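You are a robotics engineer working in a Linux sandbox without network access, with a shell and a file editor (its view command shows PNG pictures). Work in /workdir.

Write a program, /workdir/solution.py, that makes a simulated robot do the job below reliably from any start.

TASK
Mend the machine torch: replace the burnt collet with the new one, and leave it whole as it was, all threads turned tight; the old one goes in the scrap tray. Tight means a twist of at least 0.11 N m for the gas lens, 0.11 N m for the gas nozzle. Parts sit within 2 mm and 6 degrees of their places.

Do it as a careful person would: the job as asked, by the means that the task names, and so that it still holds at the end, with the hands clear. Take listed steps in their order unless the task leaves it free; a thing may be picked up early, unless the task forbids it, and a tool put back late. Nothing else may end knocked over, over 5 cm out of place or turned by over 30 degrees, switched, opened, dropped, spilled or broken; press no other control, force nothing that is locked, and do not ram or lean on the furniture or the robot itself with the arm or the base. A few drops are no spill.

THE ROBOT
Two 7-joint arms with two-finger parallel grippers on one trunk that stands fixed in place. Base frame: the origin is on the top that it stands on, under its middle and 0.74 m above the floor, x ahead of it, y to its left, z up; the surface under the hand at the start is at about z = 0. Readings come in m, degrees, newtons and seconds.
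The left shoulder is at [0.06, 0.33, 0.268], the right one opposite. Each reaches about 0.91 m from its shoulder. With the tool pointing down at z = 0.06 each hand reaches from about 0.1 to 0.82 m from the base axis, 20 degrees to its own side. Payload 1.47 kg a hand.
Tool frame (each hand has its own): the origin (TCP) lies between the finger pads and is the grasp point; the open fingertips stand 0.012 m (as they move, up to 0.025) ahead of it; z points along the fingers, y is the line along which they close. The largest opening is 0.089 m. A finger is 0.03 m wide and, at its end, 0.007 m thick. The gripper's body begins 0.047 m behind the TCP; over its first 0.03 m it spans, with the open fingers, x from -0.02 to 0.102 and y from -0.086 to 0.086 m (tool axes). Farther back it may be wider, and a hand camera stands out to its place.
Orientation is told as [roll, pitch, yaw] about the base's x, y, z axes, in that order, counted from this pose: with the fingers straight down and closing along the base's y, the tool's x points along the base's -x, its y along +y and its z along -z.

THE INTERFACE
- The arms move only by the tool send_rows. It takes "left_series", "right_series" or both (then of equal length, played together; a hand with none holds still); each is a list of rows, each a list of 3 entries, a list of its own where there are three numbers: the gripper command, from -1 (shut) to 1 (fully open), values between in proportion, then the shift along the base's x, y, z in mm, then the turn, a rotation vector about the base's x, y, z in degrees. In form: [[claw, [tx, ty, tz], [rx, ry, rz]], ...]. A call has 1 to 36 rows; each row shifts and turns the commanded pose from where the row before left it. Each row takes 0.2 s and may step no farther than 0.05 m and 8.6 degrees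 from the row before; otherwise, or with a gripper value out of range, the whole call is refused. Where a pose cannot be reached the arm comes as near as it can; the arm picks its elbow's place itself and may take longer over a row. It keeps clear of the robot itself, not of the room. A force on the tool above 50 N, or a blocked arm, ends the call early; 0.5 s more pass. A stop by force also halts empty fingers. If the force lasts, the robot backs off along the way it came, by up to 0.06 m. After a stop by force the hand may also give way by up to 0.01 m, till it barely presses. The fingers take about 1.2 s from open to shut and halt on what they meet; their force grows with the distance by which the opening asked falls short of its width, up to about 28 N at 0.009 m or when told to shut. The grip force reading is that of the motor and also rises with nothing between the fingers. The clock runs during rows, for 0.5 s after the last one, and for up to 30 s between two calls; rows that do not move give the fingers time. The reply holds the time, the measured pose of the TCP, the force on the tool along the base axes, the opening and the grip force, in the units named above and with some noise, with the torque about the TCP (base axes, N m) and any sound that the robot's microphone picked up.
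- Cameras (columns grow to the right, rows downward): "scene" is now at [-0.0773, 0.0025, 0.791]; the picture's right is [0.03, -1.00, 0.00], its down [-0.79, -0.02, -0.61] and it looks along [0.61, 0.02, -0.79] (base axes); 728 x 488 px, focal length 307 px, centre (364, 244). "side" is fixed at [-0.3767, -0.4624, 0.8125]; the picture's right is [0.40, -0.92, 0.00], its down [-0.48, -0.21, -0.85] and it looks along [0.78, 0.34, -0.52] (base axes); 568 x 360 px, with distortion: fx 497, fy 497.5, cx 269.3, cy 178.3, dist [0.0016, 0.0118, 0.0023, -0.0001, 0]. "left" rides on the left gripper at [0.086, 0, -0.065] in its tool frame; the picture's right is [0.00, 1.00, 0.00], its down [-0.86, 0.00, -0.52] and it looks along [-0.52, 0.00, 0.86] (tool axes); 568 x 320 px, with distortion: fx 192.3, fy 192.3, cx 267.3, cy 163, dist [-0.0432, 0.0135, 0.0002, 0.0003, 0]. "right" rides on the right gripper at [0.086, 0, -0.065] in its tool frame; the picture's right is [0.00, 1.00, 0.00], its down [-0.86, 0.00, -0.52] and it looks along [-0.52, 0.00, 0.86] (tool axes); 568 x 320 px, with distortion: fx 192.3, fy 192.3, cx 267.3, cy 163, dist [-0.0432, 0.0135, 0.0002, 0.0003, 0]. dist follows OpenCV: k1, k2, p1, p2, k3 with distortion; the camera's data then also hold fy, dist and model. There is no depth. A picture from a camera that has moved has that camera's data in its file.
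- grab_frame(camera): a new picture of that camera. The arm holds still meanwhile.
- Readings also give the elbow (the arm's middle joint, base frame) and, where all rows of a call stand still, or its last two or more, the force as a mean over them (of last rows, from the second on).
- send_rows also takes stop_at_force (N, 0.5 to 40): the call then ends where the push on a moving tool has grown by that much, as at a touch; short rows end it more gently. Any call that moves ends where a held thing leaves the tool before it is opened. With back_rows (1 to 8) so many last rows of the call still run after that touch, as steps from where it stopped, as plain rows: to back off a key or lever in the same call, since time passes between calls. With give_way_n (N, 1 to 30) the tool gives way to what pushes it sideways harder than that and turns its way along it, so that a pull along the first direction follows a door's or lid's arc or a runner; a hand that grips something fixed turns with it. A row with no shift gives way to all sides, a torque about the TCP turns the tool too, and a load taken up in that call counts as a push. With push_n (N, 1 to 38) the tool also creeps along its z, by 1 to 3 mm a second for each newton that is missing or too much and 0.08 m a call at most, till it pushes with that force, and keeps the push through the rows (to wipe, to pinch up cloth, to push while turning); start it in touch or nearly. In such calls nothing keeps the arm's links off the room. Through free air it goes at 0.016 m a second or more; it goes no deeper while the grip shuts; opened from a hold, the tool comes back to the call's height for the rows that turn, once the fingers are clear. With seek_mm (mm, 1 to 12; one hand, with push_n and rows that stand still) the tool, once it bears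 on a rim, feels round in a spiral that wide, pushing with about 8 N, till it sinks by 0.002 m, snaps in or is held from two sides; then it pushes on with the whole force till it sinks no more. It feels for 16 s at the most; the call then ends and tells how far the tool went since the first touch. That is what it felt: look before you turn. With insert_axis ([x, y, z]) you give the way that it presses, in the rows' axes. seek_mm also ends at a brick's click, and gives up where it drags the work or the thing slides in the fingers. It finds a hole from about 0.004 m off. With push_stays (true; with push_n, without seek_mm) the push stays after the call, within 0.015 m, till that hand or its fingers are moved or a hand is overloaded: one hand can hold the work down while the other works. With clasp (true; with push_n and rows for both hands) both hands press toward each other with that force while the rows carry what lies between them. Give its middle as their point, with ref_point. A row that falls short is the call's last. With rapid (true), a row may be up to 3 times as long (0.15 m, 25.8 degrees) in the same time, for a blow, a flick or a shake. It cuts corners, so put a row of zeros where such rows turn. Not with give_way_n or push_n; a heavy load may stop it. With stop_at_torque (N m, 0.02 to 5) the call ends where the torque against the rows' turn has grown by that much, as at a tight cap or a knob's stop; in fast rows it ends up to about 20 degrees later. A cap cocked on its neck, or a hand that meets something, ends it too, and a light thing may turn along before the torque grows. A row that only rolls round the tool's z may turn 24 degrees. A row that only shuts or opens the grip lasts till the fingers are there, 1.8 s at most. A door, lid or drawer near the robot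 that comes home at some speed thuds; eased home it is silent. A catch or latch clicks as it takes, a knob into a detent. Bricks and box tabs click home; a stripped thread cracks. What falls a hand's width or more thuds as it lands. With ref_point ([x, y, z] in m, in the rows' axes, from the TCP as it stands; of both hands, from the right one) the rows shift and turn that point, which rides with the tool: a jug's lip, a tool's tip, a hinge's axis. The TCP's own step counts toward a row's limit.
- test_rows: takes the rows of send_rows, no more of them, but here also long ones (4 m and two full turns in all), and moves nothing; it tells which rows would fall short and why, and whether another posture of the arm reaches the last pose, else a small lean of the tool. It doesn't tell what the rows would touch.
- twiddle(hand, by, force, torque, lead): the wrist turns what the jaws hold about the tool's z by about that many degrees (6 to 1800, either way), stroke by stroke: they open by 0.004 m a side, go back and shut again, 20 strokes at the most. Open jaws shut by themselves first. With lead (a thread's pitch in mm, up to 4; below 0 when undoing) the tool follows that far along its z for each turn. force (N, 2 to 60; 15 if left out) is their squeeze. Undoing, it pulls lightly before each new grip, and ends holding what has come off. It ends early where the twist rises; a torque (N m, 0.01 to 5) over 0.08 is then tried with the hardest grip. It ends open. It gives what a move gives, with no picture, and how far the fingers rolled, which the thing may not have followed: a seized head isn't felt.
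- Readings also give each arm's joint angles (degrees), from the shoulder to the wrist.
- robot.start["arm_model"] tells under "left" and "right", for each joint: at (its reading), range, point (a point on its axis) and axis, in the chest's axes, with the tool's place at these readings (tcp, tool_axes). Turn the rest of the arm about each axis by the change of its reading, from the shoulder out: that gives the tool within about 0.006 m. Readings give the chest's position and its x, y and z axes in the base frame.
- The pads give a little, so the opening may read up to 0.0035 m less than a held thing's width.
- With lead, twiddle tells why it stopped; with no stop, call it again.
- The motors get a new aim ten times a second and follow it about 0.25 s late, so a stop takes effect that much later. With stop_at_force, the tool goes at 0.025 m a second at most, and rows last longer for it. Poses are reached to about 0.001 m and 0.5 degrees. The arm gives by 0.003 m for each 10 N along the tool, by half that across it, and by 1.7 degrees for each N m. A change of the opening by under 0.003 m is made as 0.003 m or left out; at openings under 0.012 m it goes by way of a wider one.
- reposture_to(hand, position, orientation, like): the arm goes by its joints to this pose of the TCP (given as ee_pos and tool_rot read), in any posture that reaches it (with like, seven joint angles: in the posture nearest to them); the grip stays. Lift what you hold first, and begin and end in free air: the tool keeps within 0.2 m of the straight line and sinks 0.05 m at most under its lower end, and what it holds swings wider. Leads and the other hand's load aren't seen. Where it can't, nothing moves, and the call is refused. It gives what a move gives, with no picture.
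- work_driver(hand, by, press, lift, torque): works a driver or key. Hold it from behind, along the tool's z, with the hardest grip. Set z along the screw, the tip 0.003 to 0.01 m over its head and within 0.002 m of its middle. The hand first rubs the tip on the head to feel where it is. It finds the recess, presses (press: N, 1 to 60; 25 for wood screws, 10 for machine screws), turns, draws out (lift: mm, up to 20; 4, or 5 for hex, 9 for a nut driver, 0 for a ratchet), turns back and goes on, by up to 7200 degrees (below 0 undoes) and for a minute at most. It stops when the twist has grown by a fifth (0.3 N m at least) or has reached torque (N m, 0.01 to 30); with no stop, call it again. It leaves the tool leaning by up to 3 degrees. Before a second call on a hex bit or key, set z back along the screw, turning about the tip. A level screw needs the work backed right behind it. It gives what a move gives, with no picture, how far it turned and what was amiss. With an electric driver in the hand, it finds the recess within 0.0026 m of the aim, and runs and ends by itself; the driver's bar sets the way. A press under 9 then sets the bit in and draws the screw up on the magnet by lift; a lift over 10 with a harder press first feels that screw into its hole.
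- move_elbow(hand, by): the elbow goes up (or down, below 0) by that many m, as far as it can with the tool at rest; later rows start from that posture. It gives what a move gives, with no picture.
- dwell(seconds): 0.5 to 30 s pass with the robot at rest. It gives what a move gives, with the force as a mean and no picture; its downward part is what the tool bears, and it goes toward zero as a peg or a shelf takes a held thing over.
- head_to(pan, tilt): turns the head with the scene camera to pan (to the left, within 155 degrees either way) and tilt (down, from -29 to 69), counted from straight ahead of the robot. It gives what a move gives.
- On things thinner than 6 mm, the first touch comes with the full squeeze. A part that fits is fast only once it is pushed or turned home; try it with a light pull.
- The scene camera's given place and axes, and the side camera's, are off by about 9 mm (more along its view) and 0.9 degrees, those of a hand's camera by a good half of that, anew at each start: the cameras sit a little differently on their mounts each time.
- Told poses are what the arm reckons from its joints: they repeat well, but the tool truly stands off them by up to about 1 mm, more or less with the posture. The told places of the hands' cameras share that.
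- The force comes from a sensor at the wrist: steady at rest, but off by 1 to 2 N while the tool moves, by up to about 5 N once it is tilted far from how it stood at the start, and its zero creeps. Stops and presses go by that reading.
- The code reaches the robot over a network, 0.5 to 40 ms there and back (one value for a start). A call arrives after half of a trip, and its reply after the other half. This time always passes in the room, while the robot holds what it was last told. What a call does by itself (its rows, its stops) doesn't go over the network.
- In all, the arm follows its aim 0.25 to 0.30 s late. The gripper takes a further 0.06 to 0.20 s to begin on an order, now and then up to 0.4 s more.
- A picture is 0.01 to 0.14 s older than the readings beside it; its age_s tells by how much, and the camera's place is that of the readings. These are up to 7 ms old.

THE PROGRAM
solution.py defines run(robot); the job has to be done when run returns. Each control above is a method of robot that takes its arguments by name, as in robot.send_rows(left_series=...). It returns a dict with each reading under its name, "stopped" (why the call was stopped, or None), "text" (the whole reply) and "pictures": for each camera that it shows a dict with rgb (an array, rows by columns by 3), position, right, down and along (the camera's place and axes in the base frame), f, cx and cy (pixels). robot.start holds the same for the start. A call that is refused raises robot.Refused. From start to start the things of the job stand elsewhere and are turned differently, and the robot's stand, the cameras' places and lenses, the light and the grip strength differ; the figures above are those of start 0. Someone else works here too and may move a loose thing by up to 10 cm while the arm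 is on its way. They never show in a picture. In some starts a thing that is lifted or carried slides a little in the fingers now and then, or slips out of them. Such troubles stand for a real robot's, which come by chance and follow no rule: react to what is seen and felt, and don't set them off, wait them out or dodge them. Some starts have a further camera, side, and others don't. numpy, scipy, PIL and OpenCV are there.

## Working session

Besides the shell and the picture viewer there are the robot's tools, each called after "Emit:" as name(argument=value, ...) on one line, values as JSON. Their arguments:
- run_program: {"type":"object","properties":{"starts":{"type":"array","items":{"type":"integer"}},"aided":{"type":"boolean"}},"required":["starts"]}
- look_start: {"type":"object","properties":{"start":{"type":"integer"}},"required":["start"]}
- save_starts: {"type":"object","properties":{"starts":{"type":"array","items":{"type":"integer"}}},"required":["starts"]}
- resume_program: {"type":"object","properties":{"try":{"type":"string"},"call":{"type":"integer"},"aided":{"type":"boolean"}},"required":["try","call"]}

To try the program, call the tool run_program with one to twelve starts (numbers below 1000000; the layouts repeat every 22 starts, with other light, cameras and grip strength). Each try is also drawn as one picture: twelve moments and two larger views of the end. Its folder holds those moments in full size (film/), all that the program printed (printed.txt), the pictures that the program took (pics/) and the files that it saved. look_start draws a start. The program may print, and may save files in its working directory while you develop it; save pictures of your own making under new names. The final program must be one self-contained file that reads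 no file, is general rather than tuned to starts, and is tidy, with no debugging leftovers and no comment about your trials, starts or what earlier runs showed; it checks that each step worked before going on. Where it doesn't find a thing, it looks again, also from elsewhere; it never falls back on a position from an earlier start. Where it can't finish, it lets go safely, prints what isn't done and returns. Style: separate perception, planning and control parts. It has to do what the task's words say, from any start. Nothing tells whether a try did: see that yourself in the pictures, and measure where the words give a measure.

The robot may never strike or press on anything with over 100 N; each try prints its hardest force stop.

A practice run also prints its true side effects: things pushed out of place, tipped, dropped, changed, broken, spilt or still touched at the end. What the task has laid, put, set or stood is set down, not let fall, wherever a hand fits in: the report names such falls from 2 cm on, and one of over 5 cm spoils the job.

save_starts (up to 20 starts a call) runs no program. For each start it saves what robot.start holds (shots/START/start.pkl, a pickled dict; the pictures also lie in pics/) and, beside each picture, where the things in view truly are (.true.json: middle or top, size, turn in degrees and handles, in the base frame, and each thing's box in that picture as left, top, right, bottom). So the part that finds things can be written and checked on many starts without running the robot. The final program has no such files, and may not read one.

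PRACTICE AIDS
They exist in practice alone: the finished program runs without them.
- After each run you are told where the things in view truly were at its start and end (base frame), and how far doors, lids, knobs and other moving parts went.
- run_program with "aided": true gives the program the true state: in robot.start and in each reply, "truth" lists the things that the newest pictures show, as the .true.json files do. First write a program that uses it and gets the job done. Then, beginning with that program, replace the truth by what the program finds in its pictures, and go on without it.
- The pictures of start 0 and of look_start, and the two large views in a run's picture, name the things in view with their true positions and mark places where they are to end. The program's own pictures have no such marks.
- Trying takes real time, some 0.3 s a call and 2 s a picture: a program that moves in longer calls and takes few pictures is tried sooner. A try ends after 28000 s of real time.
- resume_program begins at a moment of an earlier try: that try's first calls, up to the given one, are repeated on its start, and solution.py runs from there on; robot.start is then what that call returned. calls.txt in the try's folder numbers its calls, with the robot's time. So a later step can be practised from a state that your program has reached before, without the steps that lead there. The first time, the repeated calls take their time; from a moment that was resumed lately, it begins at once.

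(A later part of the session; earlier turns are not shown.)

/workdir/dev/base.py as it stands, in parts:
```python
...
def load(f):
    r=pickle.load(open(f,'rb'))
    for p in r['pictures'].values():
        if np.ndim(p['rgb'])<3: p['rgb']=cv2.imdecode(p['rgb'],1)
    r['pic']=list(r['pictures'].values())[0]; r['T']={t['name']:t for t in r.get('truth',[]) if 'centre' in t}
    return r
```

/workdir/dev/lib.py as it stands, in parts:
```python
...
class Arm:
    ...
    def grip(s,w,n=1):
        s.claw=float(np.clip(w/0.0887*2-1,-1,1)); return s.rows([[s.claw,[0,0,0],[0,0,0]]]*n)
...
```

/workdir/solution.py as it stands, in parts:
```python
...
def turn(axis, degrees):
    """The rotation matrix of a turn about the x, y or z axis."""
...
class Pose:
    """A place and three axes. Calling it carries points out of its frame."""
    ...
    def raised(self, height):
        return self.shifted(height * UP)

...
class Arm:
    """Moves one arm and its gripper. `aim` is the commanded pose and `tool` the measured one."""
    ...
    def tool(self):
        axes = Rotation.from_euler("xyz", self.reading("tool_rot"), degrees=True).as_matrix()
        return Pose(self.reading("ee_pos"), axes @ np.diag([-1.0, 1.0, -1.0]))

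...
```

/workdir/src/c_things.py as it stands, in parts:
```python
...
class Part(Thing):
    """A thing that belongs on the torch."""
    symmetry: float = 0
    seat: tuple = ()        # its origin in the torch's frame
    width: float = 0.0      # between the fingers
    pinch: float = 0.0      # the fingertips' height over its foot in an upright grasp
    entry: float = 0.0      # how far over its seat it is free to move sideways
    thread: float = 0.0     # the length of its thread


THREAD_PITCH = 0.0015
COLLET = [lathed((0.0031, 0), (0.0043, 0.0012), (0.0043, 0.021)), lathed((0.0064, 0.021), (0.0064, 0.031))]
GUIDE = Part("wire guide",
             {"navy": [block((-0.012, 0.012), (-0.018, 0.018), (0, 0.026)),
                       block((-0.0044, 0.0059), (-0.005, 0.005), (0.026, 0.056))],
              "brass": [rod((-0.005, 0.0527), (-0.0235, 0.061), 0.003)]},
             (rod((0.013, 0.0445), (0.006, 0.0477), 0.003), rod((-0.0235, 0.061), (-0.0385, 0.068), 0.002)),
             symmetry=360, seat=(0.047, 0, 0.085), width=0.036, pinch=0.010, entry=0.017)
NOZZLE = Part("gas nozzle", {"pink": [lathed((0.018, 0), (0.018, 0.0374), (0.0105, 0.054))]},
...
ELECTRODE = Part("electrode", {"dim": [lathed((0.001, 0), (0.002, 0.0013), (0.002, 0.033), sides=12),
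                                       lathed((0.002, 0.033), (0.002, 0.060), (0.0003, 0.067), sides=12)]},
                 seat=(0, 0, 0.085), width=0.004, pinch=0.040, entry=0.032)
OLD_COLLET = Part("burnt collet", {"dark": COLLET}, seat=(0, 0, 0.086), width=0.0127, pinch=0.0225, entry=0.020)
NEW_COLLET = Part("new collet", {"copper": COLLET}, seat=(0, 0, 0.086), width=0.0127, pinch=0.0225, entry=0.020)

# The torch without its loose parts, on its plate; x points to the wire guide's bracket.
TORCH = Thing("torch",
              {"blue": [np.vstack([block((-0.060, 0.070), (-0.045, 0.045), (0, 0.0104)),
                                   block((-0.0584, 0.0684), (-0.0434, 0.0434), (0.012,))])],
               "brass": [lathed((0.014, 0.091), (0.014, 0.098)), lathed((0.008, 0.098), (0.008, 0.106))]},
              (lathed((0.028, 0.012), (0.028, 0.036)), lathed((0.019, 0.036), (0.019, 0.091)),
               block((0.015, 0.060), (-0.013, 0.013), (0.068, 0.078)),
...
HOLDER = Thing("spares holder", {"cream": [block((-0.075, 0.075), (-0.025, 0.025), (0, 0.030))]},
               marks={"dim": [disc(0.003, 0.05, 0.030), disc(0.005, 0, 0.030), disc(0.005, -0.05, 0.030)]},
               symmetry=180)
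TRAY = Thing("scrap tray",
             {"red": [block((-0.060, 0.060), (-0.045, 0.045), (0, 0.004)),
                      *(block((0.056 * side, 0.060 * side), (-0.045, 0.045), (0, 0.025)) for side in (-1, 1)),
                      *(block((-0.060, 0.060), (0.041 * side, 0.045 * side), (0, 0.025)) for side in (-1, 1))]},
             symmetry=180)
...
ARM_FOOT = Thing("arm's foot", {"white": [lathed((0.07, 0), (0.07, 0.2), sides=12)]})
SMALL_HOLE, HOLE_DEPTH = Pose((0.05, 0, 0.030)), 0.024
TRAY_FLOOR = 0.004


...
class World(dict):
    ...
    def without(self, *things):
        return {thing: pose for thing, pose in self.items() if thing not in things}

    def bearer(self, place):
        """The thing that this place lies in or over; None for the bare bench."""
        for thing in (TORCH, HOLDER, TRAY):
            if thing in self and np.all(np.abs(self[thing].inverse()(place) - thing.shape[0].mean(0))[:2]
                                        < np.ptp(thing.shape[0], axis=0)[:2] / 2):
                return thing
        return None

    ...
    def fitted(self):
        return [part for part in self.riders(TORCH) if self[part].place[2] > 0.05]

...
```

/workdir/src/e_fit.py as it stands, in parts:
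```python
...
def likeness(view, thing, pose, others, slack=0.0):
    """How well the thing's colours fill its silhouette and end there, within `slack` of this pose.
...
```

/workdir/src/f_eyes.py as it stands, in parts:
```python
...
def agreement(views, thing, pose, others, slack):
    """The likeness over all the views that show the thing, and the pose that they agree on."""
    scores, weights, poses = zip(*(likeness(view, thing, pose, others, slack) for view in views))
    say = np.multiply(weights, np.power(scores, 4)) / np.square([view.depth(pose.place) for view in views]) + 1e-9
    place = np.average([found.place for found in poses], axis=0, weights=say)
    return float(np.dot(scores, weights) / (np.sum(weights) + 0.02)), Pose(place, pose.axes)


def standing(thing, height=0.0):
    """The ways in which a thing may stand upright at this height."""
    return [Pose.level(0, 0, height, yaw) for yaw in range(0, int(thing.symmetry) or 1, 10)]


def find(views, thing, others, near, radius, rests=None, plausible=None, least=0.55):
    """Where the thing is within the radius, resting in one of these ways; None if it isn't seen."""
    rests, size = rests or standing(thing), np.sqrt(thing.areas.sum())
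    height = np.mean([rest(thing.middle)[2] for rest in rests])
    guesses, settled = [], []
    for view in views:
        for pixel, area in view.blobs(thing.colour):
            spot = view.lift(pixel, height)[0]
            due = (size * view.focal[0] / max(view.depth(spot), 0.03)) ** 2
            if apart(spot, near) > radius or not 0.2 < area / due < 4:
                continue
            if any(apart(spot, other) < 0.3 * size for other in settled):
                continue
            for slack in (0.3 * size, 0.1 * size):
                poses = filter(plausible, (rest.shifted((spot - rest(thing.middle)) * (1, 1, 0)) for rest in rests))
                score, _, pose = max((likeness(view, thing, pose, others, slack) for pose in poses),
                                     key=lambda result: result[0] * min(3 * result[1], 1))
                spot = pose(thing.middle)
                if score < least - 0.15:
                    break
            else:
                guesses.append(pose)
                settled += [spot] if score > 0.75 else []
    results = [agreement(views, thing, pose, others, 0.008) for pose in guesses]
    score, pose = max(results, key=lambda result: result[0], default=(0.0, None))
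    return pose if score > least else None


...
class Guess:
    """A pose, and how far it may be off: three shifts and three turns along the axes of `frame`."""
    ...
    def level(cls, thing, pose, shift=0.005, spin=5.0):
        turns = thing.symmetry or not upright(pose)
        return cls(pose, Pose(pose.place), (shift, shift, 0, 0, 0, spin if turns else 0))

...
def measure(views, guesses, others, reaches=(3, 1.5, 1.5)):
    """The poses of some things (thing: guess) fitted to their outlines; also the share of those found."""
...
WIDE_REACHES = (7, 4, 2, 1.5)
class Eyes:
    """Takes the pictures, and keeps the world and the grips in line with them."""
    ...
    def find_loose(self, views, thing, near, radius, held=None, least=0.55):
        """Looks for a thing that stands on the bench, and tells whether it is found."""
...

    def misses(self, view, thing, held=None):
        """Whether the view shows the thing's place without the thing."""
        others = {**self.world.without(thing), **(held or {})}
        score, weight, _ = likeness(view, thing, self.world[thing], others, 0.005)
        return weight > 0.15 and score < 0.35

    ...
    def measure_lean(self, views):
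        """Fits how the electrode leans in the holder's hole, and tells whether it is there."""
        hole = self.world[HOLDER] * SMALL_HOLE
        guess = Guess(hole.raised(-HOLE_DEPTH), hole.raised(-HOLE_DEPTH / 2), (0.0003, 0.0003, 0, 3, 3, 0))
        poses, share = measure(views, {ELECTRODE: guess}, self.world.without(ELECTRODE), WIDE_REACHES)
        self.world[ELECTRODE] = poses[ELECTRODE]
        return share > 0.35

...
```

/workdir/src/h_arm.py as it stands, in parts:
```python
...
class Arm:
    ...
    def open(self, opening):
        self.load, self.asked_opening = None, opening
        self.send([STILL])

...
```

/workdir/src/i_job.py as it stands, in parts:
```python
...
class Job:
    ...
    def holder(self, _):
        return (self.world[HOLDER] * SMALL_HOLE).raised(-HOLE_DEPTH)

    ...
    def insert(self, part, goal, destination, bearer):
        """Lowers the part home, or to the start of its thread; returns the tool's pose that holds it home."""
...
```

```bash
cd /workdir && cat src/i_job*; cat dev/aided.py
```

```text
# ----------------------------------------------------------------------------
# The job
# ----------------------------------------------------------------------------

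TIGHT = 0.11            # N m
STROKE = 220.0          # of the wrist, for each grip on a threaded part
SAFE_HEIGHT = 0.082     # over everything loose, wherever someone may have put it
CALIBRATION_ROUND = ((-105, 0.23), (-50, 0.19), (0, 0.25), (50, 0.19), (105, 0.23))     # swing, height


class Job:
    def __init__(self, robot):
        start, self.world = robot.start, World()
        shoulders = {side: np.add(start["chest position"], start["arm_model"][side]["point"][0])
                     for side in ("left", "right")}
        self.arms = [Arm(robot, side, Planner(side, shoulders, self.world)) for side in shoulders]
        self.arm = self.main = None
        self.eyes = Eyes(robot, self.world)
        self.steps = [(GUIDE, self.bench, "take the wire guide off"),
                      (NOZZLE, self.bench, "unscrew the gas nozzle"),
                      (LENS, self.bench, "unscrew the gas lens"),
                      (ELECTRODE, self.holder, "pull the electrode out"),
                      (OLD_COLLET, self.tray, "put the burnt collet in the scrap tray"),
                      (NEW_COLLET, self.seat, "fit the new collet"),
                      (ELECTRODE, self.seat, "fit the electrode"),
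                      (LENS, self.seat, "screw the gas lens on"),
                      (NOZZLE, self.seat, "screw the gas nozzle on"),
                      (GUIDE, self.seat, "fit the wire guide")]

    def mend(self):
        self.survey()
        while self.steps:
            self.transfer(*self.steps[0][:2])
            print(f"Done: {self.steps.pop(0)[2]}.")

    def withdraw(self):
        """Sets down what is still in the hand, and takes the hand away from the work."""
        if self.arm is None:
            return
        for action in (self.free_hand, self.drop_gently, self.rest):
            try:
                action()
            except (Trouble, Setback) as trouble:
                print(f"While withdrawing: {trouble}.")

    # Where parts go

    def seat(self, part):
        return self.world[TORCH] * Pose(part.seat)

    def bench(self, part):
        return self.arm.planner.free_spot(part)

    def holder(self, _):
        return (self.world[HOLDER] * SMALL_HOLE).raised(-HOLE_DEPTH)

    def tray(self, _):
        return self.world[TRAY].raised(TRAY_FLOOR)

    def parking(self, part):
        return self.holder(part) if part is ELECTRODE else self.bench(part)

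    # Looking about

    def survey(self):
        for arm in self.arms:
            arm.move(arm.aim.raised(max(0.4 - arm.aim.place[2], 0)))
            arm.travel(arm.planner.rest_pose())
        self.eyes.find_torch()
        torch = self.world[TORCH].place
        self.main = min(self.arms, key=lambda arm: arm.planner.stretch(Pose(torch + 0.2 * UP, tool_axes(0))))
        views = [self.eyes.overview, *self.use(self.main)]
        self.eyes.find_loose(views[:1], LEAFLET, torch, 0.7)
        for thing in (TRAY, HOLDER, SLOTTED_BLOCK, NEW_COLLET):
            if not self.eyes.find_loose(views, thing, torch, 0.5) and thing is not SLOTTED_BLOCK:
                self.search(thing, torch)

    def use(self, arm):
        """Brings this arm to the work and the other to rest; returns the views that calibrate its camera."""
        if self.arm not in (None, arm):
            self.rest()
        self.arm, views = arm, []
        while arm.side not in self.eyes.mounts:
            if len(views) > 2 * len(CALIBRATION_ROUND):
                raise Trouble("the torch can't be made out from the hand")
            torch, higher = self.world[TORCH].place, 0.005 * len(views)
            for swing, height in CALIBRATION_ROUND:
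                over = Pose(torch + (height + higher) * UP, tool_axes(arm.planner.bearing(torch) + swing))
                arm.travel(arm.planner.within_reach(over))
                views.append(self.eyes.hand(arm))
            self.eyes.calibrate(arm.side, views)
        return views

    def rest(self):
        self.arm.travel(self.arm.planner.rest_pose())

    def search(self, thing, near):
        """Looks for a thing from places all round where it was, and then with the head."""
        arm, views = self.arm, []
        for swing, ahead, aside in ((0, 0, 0), (-90, 0, 0.12), (90, 0, -0.12), (0, 0.15, 0), (0, -0.2, 0)):
            bearing = arm.planner.bearing(near)
            place = turn("z", bearing) @ (ahead, aside, 0.28) + (*near[:2], 0)
            tool = arm.planner.within_reach(Pose(place, tool_axes(bearing + swing)))
            if np.isfinite(arm.planner.best([tool], arm.opening)[1]):
                arm.travel(tool)
                views.append(self.eyes.hand(arm))
                if len(views) > 1 and self.eyes.find_anywhere(views, thing, near):
                    return
        self.rest()
        if not self.eyes.find_anywhere([self.eyes.scene(near), *views], thing, near):
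            raise Trouble(f"the {thing.name} is nowhere to be seen")

    # Moving parts

    def transfer(self, part, destination):
        for attempt in range(5):
            try:
                if attempt:
                    self.recover(part)
                    if destination == self.tray and part in self.world.riders(TRAY):
                        return
                self.pick(part, destination)
                self.put(part, destination)
                return
            except Setback as setback:
                print(f"Trying again, since {setback}.")
        raise Trouble(f"the {part.name} could not be moved")

    def recover(self, part):
        """Empties the hand, and finds out where the part is."""
        near = self.world.get(part, self.arm.tool).place
        self.free_hand()
        self.search(part, near)

    def free_hand(self):
        """Parks a part that is being carried, or lets go of one that is not, and rises clear."""
        arm, part = self.arm, self.arm.load
        if part and part not in self.world:
            self.put(part, self.parking)
        elif part or arm.asked_opening == 0:
            arm.open(arm.opening + FINGER_ROOM)
        arm.move(arm.planner.within_reach(arm.aim.raised(0.05)))

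    def drop_gently(self):
        """As a last resort, lowers a part to the bench however it is held."""
        arm = self.arm
        if arm.load:
            arm.travel(Pose(self.bench(arm.load).place + 0.16 * UP, arm.aim.axes))
            arm.feel(arm.aim.raised(-0.15), 2)
            arm.open(arm.opening + FINGER_ROOM)

    def pick(self, part, destination):
        arm, grasp = self.approach(part, destination)
        if arm.feel(grasp, 4):
            raise Setback(f"a finger has met something by the {part.name}")
        arm.shut_on(part, grip_on(part, self.world[part], Pose(arm.tool.place, grasp.axes)))
        if part.thread and part in self.world.fitted():
            self.unscrew(part, grasp)
        pose = arm.aim * arm.grip
        if arm.feel(arm.aim.raised(max(rise(self.world, part, pose), 0)), 8):
            raise Setback(f"the {part.name} has stuck")
        del self.world[part]

    def approach(self, part, destination):
        """Brings an open hand just over the part; returns the arm, and the grasp as the part is seen from there."""
        for _ in range(4):
            options = [(arm, *arm.planner.grasp(part, destination(part))) for arm in self.arms]
            arm, grasp, cost = min(options, key=lambda option: option[2] + 3 * (option[0] is not self.main))
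            if not np.isfinite(cost):
                raise Trouble(f"no hand can take the {part.name} where it has to go")
            self.use(arm)
            planned, bearer = self.world[part], self.world.bearer(self.world[part].place)
            top = max(piece[:, 2].max() for piece in placed(part.shape, planned))
            tips = grasp((0, 0, FINGER_REACH))[2]
            arm.open(part.width + FINGER_ROOM + 0.004)
            arm.travel(arm.planner.within_reach(grasp.raised(max(top + 0.012, SAFE_HEIGHT) - tips)))
            view = self.eyes.hand(arm)
            if not self.eyes.track(view):
                break
        else:
            raise Setback("things keep moving")
        seen = self.eyes.refine([view], bearer or part)
        if part is ELECTRODE and bearer is HOLDER:
            seen = self.eyes.measure_lean([view, *self.side_views()])
        if not seen or self.eyes.misses(view, part):
            raise Setback(f"the {part.name} is not where it was")
        grasp = self.world[part] * planned.inverse() * grasp
        arm.move(grasp.raised(top + 0.008 - tips))
        return arm, grasp

    def side_views(self):
        arm, views = self.arm, []
        for tool in [arm.planner.within_reach(arm.aim * Pose((0, aside, 0))) for aside in (-0.05, 0.05)]:
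            if np.isfinite(arm.planner.best([tool], arm.opening)[1]):
                arm.travel(tool)
                views.append(self.eyes.hand(arm))
        return views

    def put(self, part, destination):
        arm = self.arm
        goal = self.carry(part, destination)
        bearer = self.world.bearer((goal * arm.grip).place)
        if bearer in (TORCH, HOLDER):
            goal = self.insert(part, goal, destination, bearer)
        else:
            arm.move(goal.raised(0.008))
            if not arm.feel(goal.raised(-0.008), 2, 0.002):
                raise Setback(f"the {part.name} has not met the ground")
        self.world[part] = goal * arm.grip
        if part.thread and bearer is TORCH:
            self.screw_on(part, goal)
        arm.open(part.width + FINGER_ROOM + 0.004)
        top = max(piece[:, 2].max() for piece in placed(part.shape, self.world[part]))
        arm.move(arm.planner.within_reach(arm.aim.raised(top + 0.012 - arm.aim((0, 0, FINGER_REACH))[2])))
        if self.eyes.misses(self.eyes.hand(arm), part):
            raise Setback(f"the {part.name} does not stand where it was put")

    def carry(self, part, destination):
        """Brings the held part over its destination; returns the tool's pose that holds it there."""
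        arm = self.arm
        for _ in range(4):
            berth = destination(part)
            goal, cost = arm.planner.placing(part, arm.grip, berth)
            if not np.isfinite(cost):
                raise Setback(f"the {part.name} can't be put down from this grasp")
            berth = goal * arm.grip
            height = max(rise(self.world, part, berth) + 0.004, SAFE_HEIGHT - berth.place[2])
            arm.travel(arm.planner.within_reach(goal.raised(height)))
            view = self.eyes.hand(arm)
            self.eyes.check_grip(arm, view)
            if not self.eyes.track(view, {part: arm.tool * arm.grip}):
                break
        else:
            raise Setback("things keep moving")
        bearer = self.world.bearer(berth.place)
        if bearer:
            before = self.world[bearer]
            if not self.eyes.refine([view], bearer, {part: arm.tool * arm.grip}):
                self.eyes.find_loose([view], bearer, before.place, 0.13)
                raise Setback(f"the {bearer.name} is not where it was")
            berth = self.world[bearer] * before.inverse() * berth
        return berth * arm.grip.inverse()

    def insert(self, part, goal, destination, bearer):
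        """Lowers the part home, or to the start of its thread; returns the tool's pose that holds it home."""
        arm, berth = self.arm, goal * self.arm.grip
        entry, on_rim = rise(self.world, part, berth), False
        for attempt in range(5):
            if attempt or bearer is HOLDER:
                arm.move(goal.raised(entry + 0.004))
                view, before = self.eyes.hand(arm), self.world[bearer]
                self.eyes.check_grip(arm, view, may_have_slid=not on_rim)
                self.eyes.refine([view], bearer, {part: arm.tool * arm.grip})
                berth = self.world[bearer] * before.inverse() * berth
                goal = berth * arm.grip.inverse()
            arm.move(goal.raised(entry + 0.004))
            arm.move(goal.raised(entry - 0.002))
            arm.feel(goal.raised(part.thread - 0.006), 3, 0.004)
            if part is not ELECTRODE and arm.tool.place[2] - goal.place[2] - part.thread > 0.0018:
                arm.seek()
            short = arm.tool.place[2] - goal.place[2] - part.thread
            if short < 0.003:
                return goal
            rim = HOLE_DEPTH if bearer is HOLDER else part.entry
            on_rim = part is ELECTRODE and abs(short - rim) < 0.008
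            if on_rim:
                arm.grip = arm.tool.inverse() * (arm.tool * arm.grip).raised(rim - short)
            arm.move(arm.aim.raised(max(entry - short - part.thread, 0.003)))
        raise Setback(f"the {part.name} has not gone home")

    # Threads

    def rewind(self, part, place, swing):
        """Lets go of a threaded part and takes it again with the wrist turned to this swing."""
        arm, grip = self.arm, self.arm.grip
        arm.open(part.width + 0.014)
        arm.roll(swing - arm.swing, 23)
        arm.move(Pose(place, tool_axes(arm.aim.yaw)))
        arm.shut_on(part, grip)

    def unscrew(self, part, grasp):
        arm, risen = self.arm, 0.0
        for _ in range(12):
            stroke = STROKE / 2 - arm.swing
            arm.roll(stroke, 15, THREAD_PITCH)
            risen += stroke * THREAD_PITCH / 360
            if risen > part.thread and not arm.resists_pull():
                return
            self.rewind(part, grasp.place + min(risen, part.thread) * UP, -STROKE / 2)
        raise Trouble(f"the {part.name} does not come off its thread")

    def screw_on(self, part, goal):
        arm, sunk = self.arm, 0.0
        for _ in range(12):
            self.rewind(part, goal.place + max(part.thread - sunk, 0) * UP, STROKE / 2)
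            before = arm.swing
            resisted = arm.roll(-STROKE, 12, THREAD_PITCH, stop_at_torque=0.07)
            tight = resisted and self.tighten()
            sunk += (before - arm.swing) * THREAD_PITCH / 360
            if tight and sunk < 0.6 * part.thread:
                raise Setback(f"the {part.name} has jammed on its thread")
            if tight:
                return
        raise Setback(f"the {part.name} does not come tight")

    def tighten(self):
        """Turns on by small steps, and tells whether the part then resists with well over the twist asked."""
        arm, twists = self.arm, []
        while len(twists) < 20 and arm.swing > -STROKE / 2 - 20:
            arm.roll(-2, 2)
            twists.append(arm.reading("wrist_torque")[2])
            if len(twists) > 1 and min(twists[-2:]) > 2.2 * TIGHT:
                return True
            if len(twists) > 3 and np.mean(twists[-4:]) < 0.04:
                break
        return False


def run(robot):
    job = Job(robot)
    try:
        job.mend()
    except (Trouble, Setback, robot.Refused) as trouble:
        print(f"Stopped, since {trouble}. Not done: {'; '.join(words for *_, words in job.steps)}.")
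    job.withdraw()


# ---- development only: perception from the truth
import pickle, time, traceback
np.set_printoptions(precision=4,suppress=True,linewidth=200)
NAMES={ELECTRODE:'pointed tungsten electrode'}
def tname(t): return NAMES.get(t,t.name)
def true_pose(thing,t):
    c=np.array(t['centre']); z=t['foot_top_z'][0]
    if thing is GUIDE: return Pose.level(c[0],c[1],z,t['yaw'])*Pose((0.013,0,0))
    if t['tilt']>20: return Pose(c,turn('z',t['yaw'])@turn('y',t['tilt']))
    return Pose.level(c[0],c[1],z,t['yaw'])
class Eyes:
    def __init__(s,robot,world):
        s.current=None; s.robot,s.world,s.mounts,s.truth,s.n=robot,world,{},{},0; s.take(robot.start)
    def take(s,r):
        s.seen={t['name']:t for t in r.get('truth',[]) if 'centre' in t}
        for n,t in s.seen.items():
            o=s.truth.get(n)
            if o and (n in('scrap tray','spares holder','slotted block','leaflet','insulator ring') or n!=s.current) and np.abs(np.subtract(o['centre'],t['centre'])).max()>0.003: print('   MOVED',n,o['centre'],t['centre'],t['yaw'],t['tilt'])
        s.truth.update(s.seen)
    def grab(s,cam,arm=None):
        s.current=arm and arm.load and tname(arm.load); r=s.robot.grab_frame(camera=cam); s.take(r); s.n+=1
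        extra={}
        if arm: extra=dict(tool=(arm.tool.place,arm.tool.axes),opening=arm.opening,load=arm.load and arm.load.name,grip=arm.load and (arm.grip.place,arm.grip.axes))
        r=dict(r); r['pictures']={k:dict(v,rgb=cv2.imencode('.png',np.asarray(v['rgb']))[1]) for k,v in r['pictures'].items()}
        pickle.dump(dict(r,**extra,tag=traceback.extract_stack()[-3].name),open('v%03d.pkl'%s.n,'wb'))
        if arm and arm.load and tname(arm.load) in s.seen:
            t=s.seen[tname(arm.load)]; g=arm.tool.inverse()*true_pose(arm.load,t)
            print('   v%03d'%s.n,'held',arm.load.name,'off(mm,tool)',np.round(1000*(g.place-arm.grip.place),1),'tilt',t['tilt'],'yaw',t['yaw'],'z',t['foot_top_z'])
    def hand(s,arm): s.grab(arm.side,arm)
    def survey(s):
        s.grab('scene'); s.fill()
        p=s.world[TORCH].place
        s.robot.head_to(pan=heading(p),tilt=float(min(np.degrees(np.arctan2(0.8,np.hypot(p[0],p[1])+0.08)),69)))
        s.grab('scene'); s.fill()
    def fill(s):
        T=s.truth
        s.world[TORCH]=Pose.level(*T['gas nozzle']['centre'][:2],0,T['wire guide']['yaw'])
        for t in (HOLDER,TRAY,SLOTTED_BLOCK,LEAFLET,NEW_COLLET):
            if t.name in T: s.world[t]=true_pose(t,T[t.name])
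    def calibrate(s,side,views):
        if not s.mounts: s.fill()
        s.mounts[side]=0
    def locate(s,part,view):
        t=s.seen.get(tname(part)); print('   v%03d locate'%s.n,part.name,t and (t['centre'],t['yaw'],t['tilt'],t['foot_top_z']))
        if not t or t['tilt']>20: return None
        return true_pose(part,t)
    def note_grip(s,arm,view): pass
    def check_grip(s,arm,view):
        t=s.seen.get(tname(arm.load)); changed=False
        for th in (HOLDER,TRAY):
            if th.name in s.seen and apart(s.seen[th.name]['centre'],s.world[th].place)>0.003: s.world[th]=true_pose(th,s.seen[th.name]); changed=True
        if t:
            g=arm.tool.inverse()*true_pose(arm.load,t); d=g.place-arm.grip.place; d[1]=0
            if np.linalg.norm(d)>0.0022: print('   SLID',d,t); arm.grip=arm.grip.shifted(d); changed=True
        return changed
    def search(s,part,arm):
        s.grab('scene'); t=s.truth[tname(part)]; print('   search',tname(part) in s.seen,t); return true_pose(part,t)
_send=Arm.send
def send(self,moves,**o):
    try: return _send(self,moves,**o)
    finally:
        l=self.readings;h=self.side; st=traceback.extract_stack()
        extra=' | '.join(x for x in l['text'].split('\n') if not x.startswith(('clock','left_','right_','chest','head','left joints','right joints')))
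        print('     ',h[0],'/'.join(f.name for f in st[-4:-1]),len(moves),'t',l['clock'],'p',l[h+'_ee_pos'],'e',np.round(1000*(self.tool.place-self.aim.place),1),'r',l[h+'_tool_rot'],'F',l[h+'_force'],'Tz',l[h+'_wrist_torque'][2],'w',l[h+'_width'],'j',[int(a) for a in l[h+'_joint angles']],extra[:400])
Arm.send=send
```

```bash
cd /workdir && cat dev/base.py dev/harn.py dev/sheet.py dev/hook_break.py; ls runs | tail -30; ls runs/020_start304 | head -80; grep -n "twist\|Tz" runs/020_start304/printed.txt | sed -n 1,3p; python3 - <<'E'
import pickle
r=pickle.load(open('/workdir/runs/020_start304/v010.pkl','rb'))
print(r.keys())
for t in r['truth']: print(t)
E
```

```text
import pickle,glob,json,os,time
_src=''.join(open(f).read() for f in sorted(glob.glob('/workdir/src/*.py')))
exec(compile(_src,'solution','exec'))
from PIL import Image,ImageDraw
np.set_printoptions(precision=4,suppress=True,linewidth=200)
def V(f,cal=None,own=()):
    r=pickle.load(open(f,'rb')); return View(list(r['pictures'].values())[0],cal,own)
def overlay(v,items,win=None,s=4,margin=15):
    if win is None: win=v.window([p for sh,po,_ in items for p in placed(sh,po)],margin)
    im=Image.fromarray(np.clip(crop(v.image,win)*120,0,255).astype('uint8')); im=im.resize((im.width*s,im.height*s),Image.BICUBIC); d=ImageDraw.Draw(im)
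    for sh,po,hid in items:
        pts,_=outline(v,sh,po,hid)
        if len(pts):
            for u,w in (v.project(po(pts))-win[:2]+0.5)*s: d.point([u,w],fill=(0,255,0)); d.point([u-1,w],fill=(0,255,0))
    return im
def sheet(ims,n=4,out='/tmp/m.png',labels=None):
    w=max(i.width for i in ims);h=max(i.height for i in ims)
    W=Image.new('RGB',(w*n,h*((len(ims)+n-1)//n))); d=ImageDraw.Draw(W)
    for k,i in enumerate(ims):
        W.paste(i,((k%n)*w,(k//n)*h))
        if labels: d.text(((k%n)*w+2,(k//n)*h+2),str(labels[k]),fill=(255,255,0))
    W.save(out)
def load(f):
    r=pickle.load(open(f,'rb'))
    for p in r['pictures'].values():
        if np.ndim(p['rgb'])<3: p['rgb']=cv2.imdecode(p['rgb'],1)
    r['pic']=list(r['pictures'].values())[0]; r['T']={t['name']:t for t in r.get('truth',[]) if 'centre' in t}
    return r
exec(open('/workdir/dev/base.py').read())
exec(open('/workdir/dev/aided.py').read().split('class Eyes')[0])
import sys
RUNS=sorted(glob.glob('/workdir/runs/018_start*')+glob.glob('/workdir/runs/020_start*'))
THINGS=[HOLDER,TRAY,SLOTTED_BLOCK,LEAFLET,NEW_COLLET,OLD_COLLET,ELECTRODE,LENS,NOZZLE,GUIDE]
BYNAME={t.name:t for t in THINGS}
def without(W,*l): return {t:p for t,p in W.items() if t not in l}
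def hv(d,k,mount=None):
    r=load(f'{d}/v{k:03d}.pkl')
    if 'tool' in r:
        tool=Pose(*r['tool']); v=View(r['pic'],mount,finger_pieces(tool,r['opening'])); v.tool=tool
    else: v=View(r['pic'],mount)
    v.r=r; v.side=list(r['pictures'])[0]; v.k=k; return v
def draw(v,pieces,win,s,gam=0.6):
    win=np.array(win); im=Image.fromarray(np.clip(crop(v.image,win)**gam*140,0,255).astype('uint8')); im=im.resize((int(im.width*s),int(im.height*s)),Image.BICUBIC); D=ImageDraw.Draw(im)
    for p in pieces:
        h=(hull_of(v,p)[1]-win[:2]+.5)*s; D.line([tuple(a) for a in h]+[tuple(h[0])],fill=(0,255,0))
    return im
def around(v,p,h): c=v.project(p)[0].astype(int); return (c[0]-h,c[1]-h,c[0]+h,c[1]+h)
def err(a,b): return np.round([*(1000*(a.place-b.place)[:2]),wrap(a.yaw-b.yaw)],1)
def cal(d):
    c=pickle.load(open(d+'/cal.pkl','rb')); c['torch']=Pose(*c['torch']); return c
def index(d):
    out=[]
    for f in sorted(glob.glob(d+'/v*.pkl')):
        r=pickle.load(open(f,'rb')); out.append((int(f[-7:-4]),list(r['pictures'])[0],r['tag'],r.get('load')))
    return out
def truths(d,upto):
    T={}
    for k in range(1,upto+1): T.update({t['name']:t for t in pickle.load(open(f'{d}/v{k:03d}.pkl','rb')).get('truth',[]) if 'centre' in t})
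    return T
def states(d):
    """yield (view, world from truth-ish) for each hand view after calibration"""
    c=cal(d); T=truths(d,7); idx=index(d)
    for k,side,tag,ld in idx:
        r=pickle.load(open(f'{d}/v{k:03d}.pkl','rb')); now={t['name']:t for t in r.get('truth',[]) if 'centre' in t}; T.update(now)
        if k<8 or side!=c['side']: continue
        W={TORCH:c['torch']}
        for th in THINGS:
            if tname(th) in T and th.name!=ld:
                p=true_pose(th,T[tname(th)])
                if isinstance(th,Part) and apart(p.place,c['torch'](th.seat))<0.004 and p.place[2]>0.08: p=c['torch']*Pose(th.seat)
                W[th]=p
        yield k,tag,ld and BYNAME[ld],W,now,c
exec(open('/workdir/dev/base.py').read())
import sys
d='/workdir/runs/'+sys.argv[1]; ids=eval(sys.argv[2]); win=eval(sys.argv[3]); sc=float(sys.argv[4]); n=int(sys.argv[5])
ims=[];lab=[]
for k in ids:
    r=load(f'{d}/v{k:03d}.pkl'); im=Image.fromarray(r['pic']['rgb'])
    if win: im=im.crop(win)
    ims.append(im.resize((int(im.width*sc),int(im.height*sc)),Image.BICUBIC)); lab.append(f"{k} {r['tag']} {r.get('load')}")
sheet(ims,n,labels=lab)

def profile(arm,tag,n=14,step=1.5):
    out=[]
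    for k in range(n):
        _send(arm,[(np.zeros(3),step*UP),STILL]); out.append(arm.reading('wrist_torque')[2])
    print('PROFILE',tag,np.round(out,2))
_unscrew=Job.unscrew
def unscrew(self,part,grasp):
    profile(self.arm,'orig '+part.name); _unscrew(self,part,grasp)
Job.unscrew=unscrew
_screw_on=Job.screw_on
def screw_on(self,part,goal):
    _screw_on(self,part,goal); self.eyes.hand(self.arm)
    self.rewind(part,goal.place,0); profile(self.arm,'new '+part.name); self.eyes.hand(self.arm)
    out=[]
    for k in range(22):
        _send(self.arm,[(np.zeros(3),-1.5*UP),STILL]); out.append(self.arm.reading('wrist_torque')[2])
    print('PROFILE','again',part.name,np.round(out,2))
Job.screw_on=screw_on
014_start0
015_start1
015_start5
016_start5
017_start5
018_start223
018_start225
018_start226
018_start229
018_start231
018_start233
018_start234
018_start235
018_start236
018_start237
018_start239
018_start240
019_start0
020_start300
020_start301
020_start302
020_start303
020_start304
020_start305
020_start306
020_start307
020_start308
020_start309
020_start310
020_start317
cal.pkl
calls.txt
film
film.png
pics
printed.txt
solution.py
v001.pkl
v002.pkl
v003.pkl
v004.pkl
v005.pkl
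v006.pkl
v007.pkl
v008.pkl
v009.pkl
v010.pkl
v011.pkl
v012.pkl
v013.pkl
v014.pkl
v015.pkl
v016.pkl
v017.pkl
v018.pkl
v019.pkl
v020.pkl
v021.pkl
v022.pkl
v023.pkl
v024.pkl
v025.pkl
v026.pkl
v027.pkl
v028.pkl
v029.pkl
v030.pkl
v031.pkl
v032.pkl
v033.pkl
v034.pkl
v035.pkl
v036.pkl
v037.pkl
v038.pkl
v039.pkl
v040.pkl
v041.pkl
v042.pkl
v043.pkl
v044.pkl
v045.pkl
v046.pkl
v047.pkl
v048.pkl
v049.pkl
v050.pkl
v051.pkl
v052.pkl
v053.pkl
v054.pkl
v055.pkl
v056.pkl
v057.pkl
v058.pkl
v059.pkl
v060.pkl
v061.pkl
1:      l survey/move/follow 2 t 1.0 p [0.3665, 0.1382, 0.4159] e [0. 0. 0.] r [0.0, 0.1, 0.0] F [0.1, 0.1, 0.1] Tz 0.0 w 0.0888 j [62, -22, -22, 105, -8, 94, -139] 
2:      l survey/travel/follow 25 t 6.5 p [0.1992, 0.6296, 0.418] e [-0.2  0.4 -0.1] r [0.1, 0.3, 154.9] F [0.2, -0.1, -0.1] Tz 0.0 w 0.0888 j [4, -41, -40, 108, -26, 104, -60] 
3:      r survey/move/follow 2 t 7.4 p [0.3532, -0.1679, 0.4121] e [0. 0. 0.] r [0.0, 0.0, 0.0] F [-0.1, 0.1, 0.1] Tz 0.0 w 0.0888 j [69, -29, -27, 110, -13, 96, -136] 
dict_keys(['stopped', 'text', 'taken', 'truth', 'pictures', 'tool', 'opening', 'load', 'grip', 'tag'])
{'name': 'insulator ring', 'centre': [0.6, -0.025, 0.088], 'size': [0.036, 0.036, 0.006], 'yaw': 0.0, 'tilt': 0, 'foot_top_z': [0.085, 0.091]}
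{'name': 'new collet', 'centre': [0.542, -0.162, 0.016], 'size': [0.013, 0.013, 0.031], 'yaw': 90.0, 'tilt': 0, 'foot_top_z': [0.0, 0.031]}
{'name': 'wire guide', 'centre': [0.627, -0.149, 0.054], 'size': [0.053, 0.036, 0.07], 'yaw': 15.0, 'tilt': 0, 'foot_top_z': [0.019, 0.089]}
{'name': 'gas lens', 'centre': [0.6, -0.025, 0.112], 'size': [0.022, 0.022, 0.026], 'yaw': 0.0, 'tilt': 0, 'foot_top_z': [0.099, 0.125]}
{'name': 'gas nozzle', 'centre': [0.6, -0.025, 0.118], 'size': [0.036, 0.036, 0.054], 'yaw': 0.0, 'tilt': 0, 'foot_top_z': [0.091, 0.145]}
{'name': 'scrap', 'top': [0.39, 0.1, 0.004], 'size': [0.114, 0.084], 'yaw': 0.0}
{'name': 'slotted block', 'centre': [0.4, -0.175, 0.014], 'size': [0.056, 0.041, 0.028], 'yaw': 9.0, 'tilt': 0, 'foot_top_z': [0.0, 0.028]}
{'name': 'spares holder', 'centre': [0.41, -0.02, 0.015], 'size': [0.15, 0.05, 0.03], 'yaw': 0.0, 'tilt': 0, 'foot_top_z': [0.0, 0.03]}
{'name': 'leaflet', 'centre': [0.77, 0.186, 0.133], 'size': [0.42, 0.193, 0.265], 'yaw': 4.0, 'tilt': 0, 'foot_top_z': [0.0, 0.265]}
{'name': 'scrap tray', 'centre': [0.39, 0.1, 0.013], 'size': [0.12, 0.09, 0.025], 'yaw': 0.0, 'tilt': 0, 'foot_top_z': [0.0, 0.025]}
```

```bash
cd /workdir && python3 - <<'E'
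import re
p='src/f_eyes.py'; s=open(p).read()
s=s.replace('''def find(views, thing,''','''def lying(part, height):
    """The ways in which a part may lie on its side at this height."""
    corners = np.vstack(part.shape)
    return [Pose.level(0, 0, height - (corners @ axes[2]).min(), yaw) * Pose(axes=axes)
            for axes in part.sides for yaw in range(0, 360, 10)]


def find(views, thing,''',1)
s=s.replace('''                score, _, pose = max((likeness(view, thing, pose, others, slack) for pose in poses),
                                     key=lambda result: result[0] * min(3 * result[1], 1))
                spot = pose(thing.middle)
                if score < least - 0.15:
                    break
''','''                score, _, pose = max((likeness(view, thing, pose, others, slack) for pose in poses),
                                     key=lambda result: result[0] * min(3 * result[1], 1), default=(0, 0, None))
                if score < least - 0.15:
                    break
                spot = pose(thing.middle)
''',1)
s=s.replace('''    def misses(self, view''','''    def find_anywhere(self, views, thing, near):
        """Looks for a thing wherever it may have ended up, and tells whether it is found."""
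        if not isinstance(thing, Part):
            return self.find_loose(views, thing, near, 0.5)
        world, others = self.world, self.world.without(thing)
        if thing in world.fitted() and not any(self.misses(view, thing) for view in views):
            return True
        poses = [world.seat(thing).raised(thing.thread)] + ([world.small_hole()] if thing is ELECTRODE else [])
        for ground, height in GROUNDS.items():
            def on_ground(pose):
                return world.bearer(pose(thing.middle)) is ground

            for rests in (standing(thing, height), lying(thing, height)):
                pose = find(views, thing, others, near, 0.5, rests, on_ground, 0.45)
                if pose:
                    poses.append(measure(views, {thing: Guess.level(thing, pose)}, others, WIDE_REACHES)[0][thing])
        score, pose = max(((agreement(views, thing, pose, others, 0.002)[0], pose) for pose in poses),
                          key=lambda option: option[0])
        if score > 0.5:
            world[thing] = pose
        return score > 0.5

    def misses(self, view''',1)
s=s.replace('''        hole = self.world[HOLDER] * SMALL_HOLE
        guess = Guess(hole.raised(-HOLE_DEPTH), hole.raised(-HOLE_DEPTH / 2), (0.0003, 0.0003, 0, 3, 3, 0))
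''','''        hole = self.world.small_hole()
        guess = Guess(hole, hole.raised(HOLE_DEPTH / 2), (0.0003, 0.0003, 0, 3, 3, 0))
''',1)
open(p,'w').write(s)

p='src/c_things.py'; s=open(p).read()
s=s.replace('''    thread: float = 0.0     # the length of its thread
''','''    thread: float = 0.0     # the length of its thread
    sides: tuple = (turn("y", 90),)     # how it is turned when it lies
''',1)
s=s.replace('''symmetry=360, seat=(0.047, 0, 0.085), width=0.036, pinch=0.010, entry=0.017)''','''symmetry=360, seat=(0.047, 0, 0.085), width=0.036, pinch=0.010, entry=0.017,
             sides=(turn("y", 90), turn("y", -69), turn("x", 90), turn("x", -90)))''',1)
s=s.replace('''OLD_COLLET = Part("burnt collet", {"dark": COLLET}, seat=(0, 0, 0.086), width=0.0127, pinch=0.0225, entry=0.020)
NEW_COLLET = Part("new collet", {"copper": COLLET}, seat=(0, 0, 0.086), width=0.0127, pinch=0.0225, entry=0.020)
''','''OLD_COLLET = Part("burnt collet", {"dark": COLLET},
                  seat=(0, 0, 0.086), width=0.0127, pinch=0.0225, entry=0.020, sides=(turn("y", 84),))
NEW_COLLET = replace(OLD_COLLET, name="new collet", painted={"copper": COLLET})
''',1)
s=s.replace('''SMALL_HOLE, HOLE_DEPTH = Pose((0.05, 0, 0.030)), 0.024
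TRAY_FLOOR = 0.004
''','''HOLE_DEPTH = 0.024
GROUNDS = {None: 0.0, TRAY: 0.004, TORCH: 0.012, HOLDER: 0.030}     # the height at which each bears a loose part
''',1)
s=s.replace('''    def bearer(self, place):''','''    def seat(self, part):
        return self[TORCH] * Pose(part.seat)

    def small_hole(self):
        """The electrode's pose in the holder."""
        return self[HOLDER] * Pose((0.05, 0, HOLDER.height - HOLE_DEPTH))

    def bearer(self, place):''',1)
open(p,'w').write(s)

p='src/i_job.py'; s=open(p).read()
s=s.replace("return self.world[TORCH] * Pose(part.seat)","return self.world.seat(part)",1)
s=s.replace("return (self.world[HOLDER] * SMALL_HOLE).raised(-HOLE_DEPTH)","return self.world.small_hole()",1)
s=s.replace("raised(TRAY_FLOOR)","raised(GROUNDS[TRAY])",1)
s=s.replace("def insert(self, part, goal, destination, bearer):","def insert(self, part, goal, bearer):").replace("self.insert(part, goal, destination, bearer)","self.insert(part, goal, bearer)")
open(p,'w').write(s)
E
cat > dev/log.py <<'E'


# ---- development only: logging
import pickle, time, traceback
np.set_printoptions(precision=4,suppress=True,linewidth=200)
NAMES={ELECTRODE:'pointed tungsten electrode'}
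def tname(t): return NAMES.get(t,t.name)
def true_pose(thing,t):
    c=np.array(t['centre']); z=t['foot_top_z'][0]
    if thing is GUIDE: return Pose.level(c[0],c[1],z,t['yaw'])*Pose((0.013,0,0))
    if t['tilt']>20: return Pose(c,turn('z',t['yaw'])@turn('y',t['tilt']))
    return Pose.level(c[0],c[1],z,t['yaw'])
# ---- hooks
DEV=dict(n=0,seen={},truth={},job=None)
def _mid(thing,pose):
    c=np.vstack(thing.shape); return pose((c.min(0)+c.max(0))/2)
def _off(thing,pose):
    t=DEV['seen'].get(tname(thing))
    lean=np.round(np.degrees(np.arccos(np.clip(pose.axes[2,2],-1,1))),1)
    s=f'{thing.name} at {pose.place} yaw {pose.yaw:.1f} lean {lean}'
    if thing is TORCH:
        t=DEV['seen'].get('insulator ring')
        return s+(f' ERR {np.round(1000*(pose.place-t["centre"])[:2],1)}' if t else '')
    return s+(f' ERR {np.round(1000*(_mid(thing,pose)-t["centre"]),1)} tyaw {t["yaw"]} ttilt {t["tilt"]}' if t else '')
_init=Job.__init__
def init(self,robot):
    _init(self,robot); DEV['job']=self
    grab=robot.grab_frame
    class R:
        def __getattr__(s,k): return getattr(robot,k)
        def grab_frame(s,camera):
            r=grab(camera=camera); DEV['n']+=1; job=DEV['job']
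            DEV['seen']={t['name']:t for t in r.get('truth',[]) if 'centre' in t}
            arm=next((a for a in job.arms if a.side==camera),None)
            for n,t in DEV['seen'].items():
                o=DEV['truth'].get(n)
                if o and n not in DEV.get('touched',()) and np.abs(np.subtract(o['centre'],t['centre'])).max()>0.003: print('   MOVED',n,o['centre'],t['centre'],t['yaw'],t['tilt'])
            DEV['truth'].update(DEV['seen']); DEV['touched']={tname(a.load) for a in job.arms if a.load}
            extra=dict(world={t.name:(p.place,p.axes) for t,p in job.world.items()},mounts=dict(job.eyes.mounts))
            if arm: extra.update(tool=(arm.tool.place,arm.tool.axes),opening=arm.opening,load=arm.load and arm.load.name,grip=arm.load and (arm.grip.place,arm.grip.axes))
            q=dict(r); q['pictures']={k:dict(v,rgb=cv2.imencode('.png',np.asarray(v['rgb']))[1]) for k,v in r['pictures'].items()}
            tag=traceback.extract_stack()[-4].name
            pickle.dump(dict(q,**extra,tag=tag),open('v%03d.pkl'%DEV['n'],'wb')); print('   v%03d'%DEV['n'],camera,tag)
            return r
    self.eyes.robot=R()
Job.__init__=init
def _wrap(name,which):
    f=getattr(Eyes,name)
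    def g(self,*a,**k):
        t0=time.process_time(); r=f(self,*a,**k); th=which(a)
        if name=='check_grip': d=_off(a[0].load,a[0].tool*a[0].grip)
        else: d=_off(th,self.world[th]) if th in self.world else th.name
        print('   *',name,r,d,'cpu %.1f'%(time.process_time()-t0)); return r
    setattr(Eyes,name,g)
for _n,_w in dict(find_torch=lambda a:TORCH,calibrate=lambda a:TORCH,find_loose=lambda a:a[1],find_anywhere=lambda a:a[1],refine=lambda a:a[1],measure_lean=lambda a:ELECTRODE,check_grip=lambda a:None).items(): _wrap(_n,_w)
_misses=Eyes.misses
def misses(self,view,thing,held=None):
    r=_misses(self,view,thing,held)
    if r: print('   * MISSES',_off(thing,self.world[thing]))
    return r
Eyes.misses=misses
_send=Arm.send
def send(self,moves,**o):
    try: return _send(self,moves,**o)
    finally:
        if self.load: DEV.setdefault('touched',set()).add(tname(self.load))
        l=self.readings;h=self.side; st=traceback.extract_stack()
        extra=' | '.join(x for x in l['text'].split('\n') if not x.startswith(('clock','left_','right_','chest','head','left joints','right joints')))
        print('     ',h[0],'/'.join(f.name for f in st[-4:-1]),len(moves),'t',l['clock'],'p',l[h+'_ee_pos'],'e',np.round(1000*(self.tool.place-self.aim.place),1),'r',l[h+'_tool_rot'],'F',l[h+'_force'],'Tz',l[h+'_wrist_torque'][2],'w',l[h+'_width'],'j',[int(a) for a in l[h+'_joint angles']],extra[:400])
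Arm.send=send
E
sed -i "s#exec(open('/workdir/dev/aided.py').read().split('class Eyes')\[0\])#exec(open('/workdir/dev/log.py').read().split('\# ---- hooks')[0])#" dev/harn.py
head -3 dev/harn.py; dev/build.sh dev/log.py && python3 -c "import solution" && python3 -m pyflakes solution.py 2>&1 | head
```

```text
exec(open('/workdir/dev/base.py').read())
exec(open('/workdir/dev/log.py').read().split('# ---- hooks')[0])
import sys
python3.13: No module named pyflakes
```

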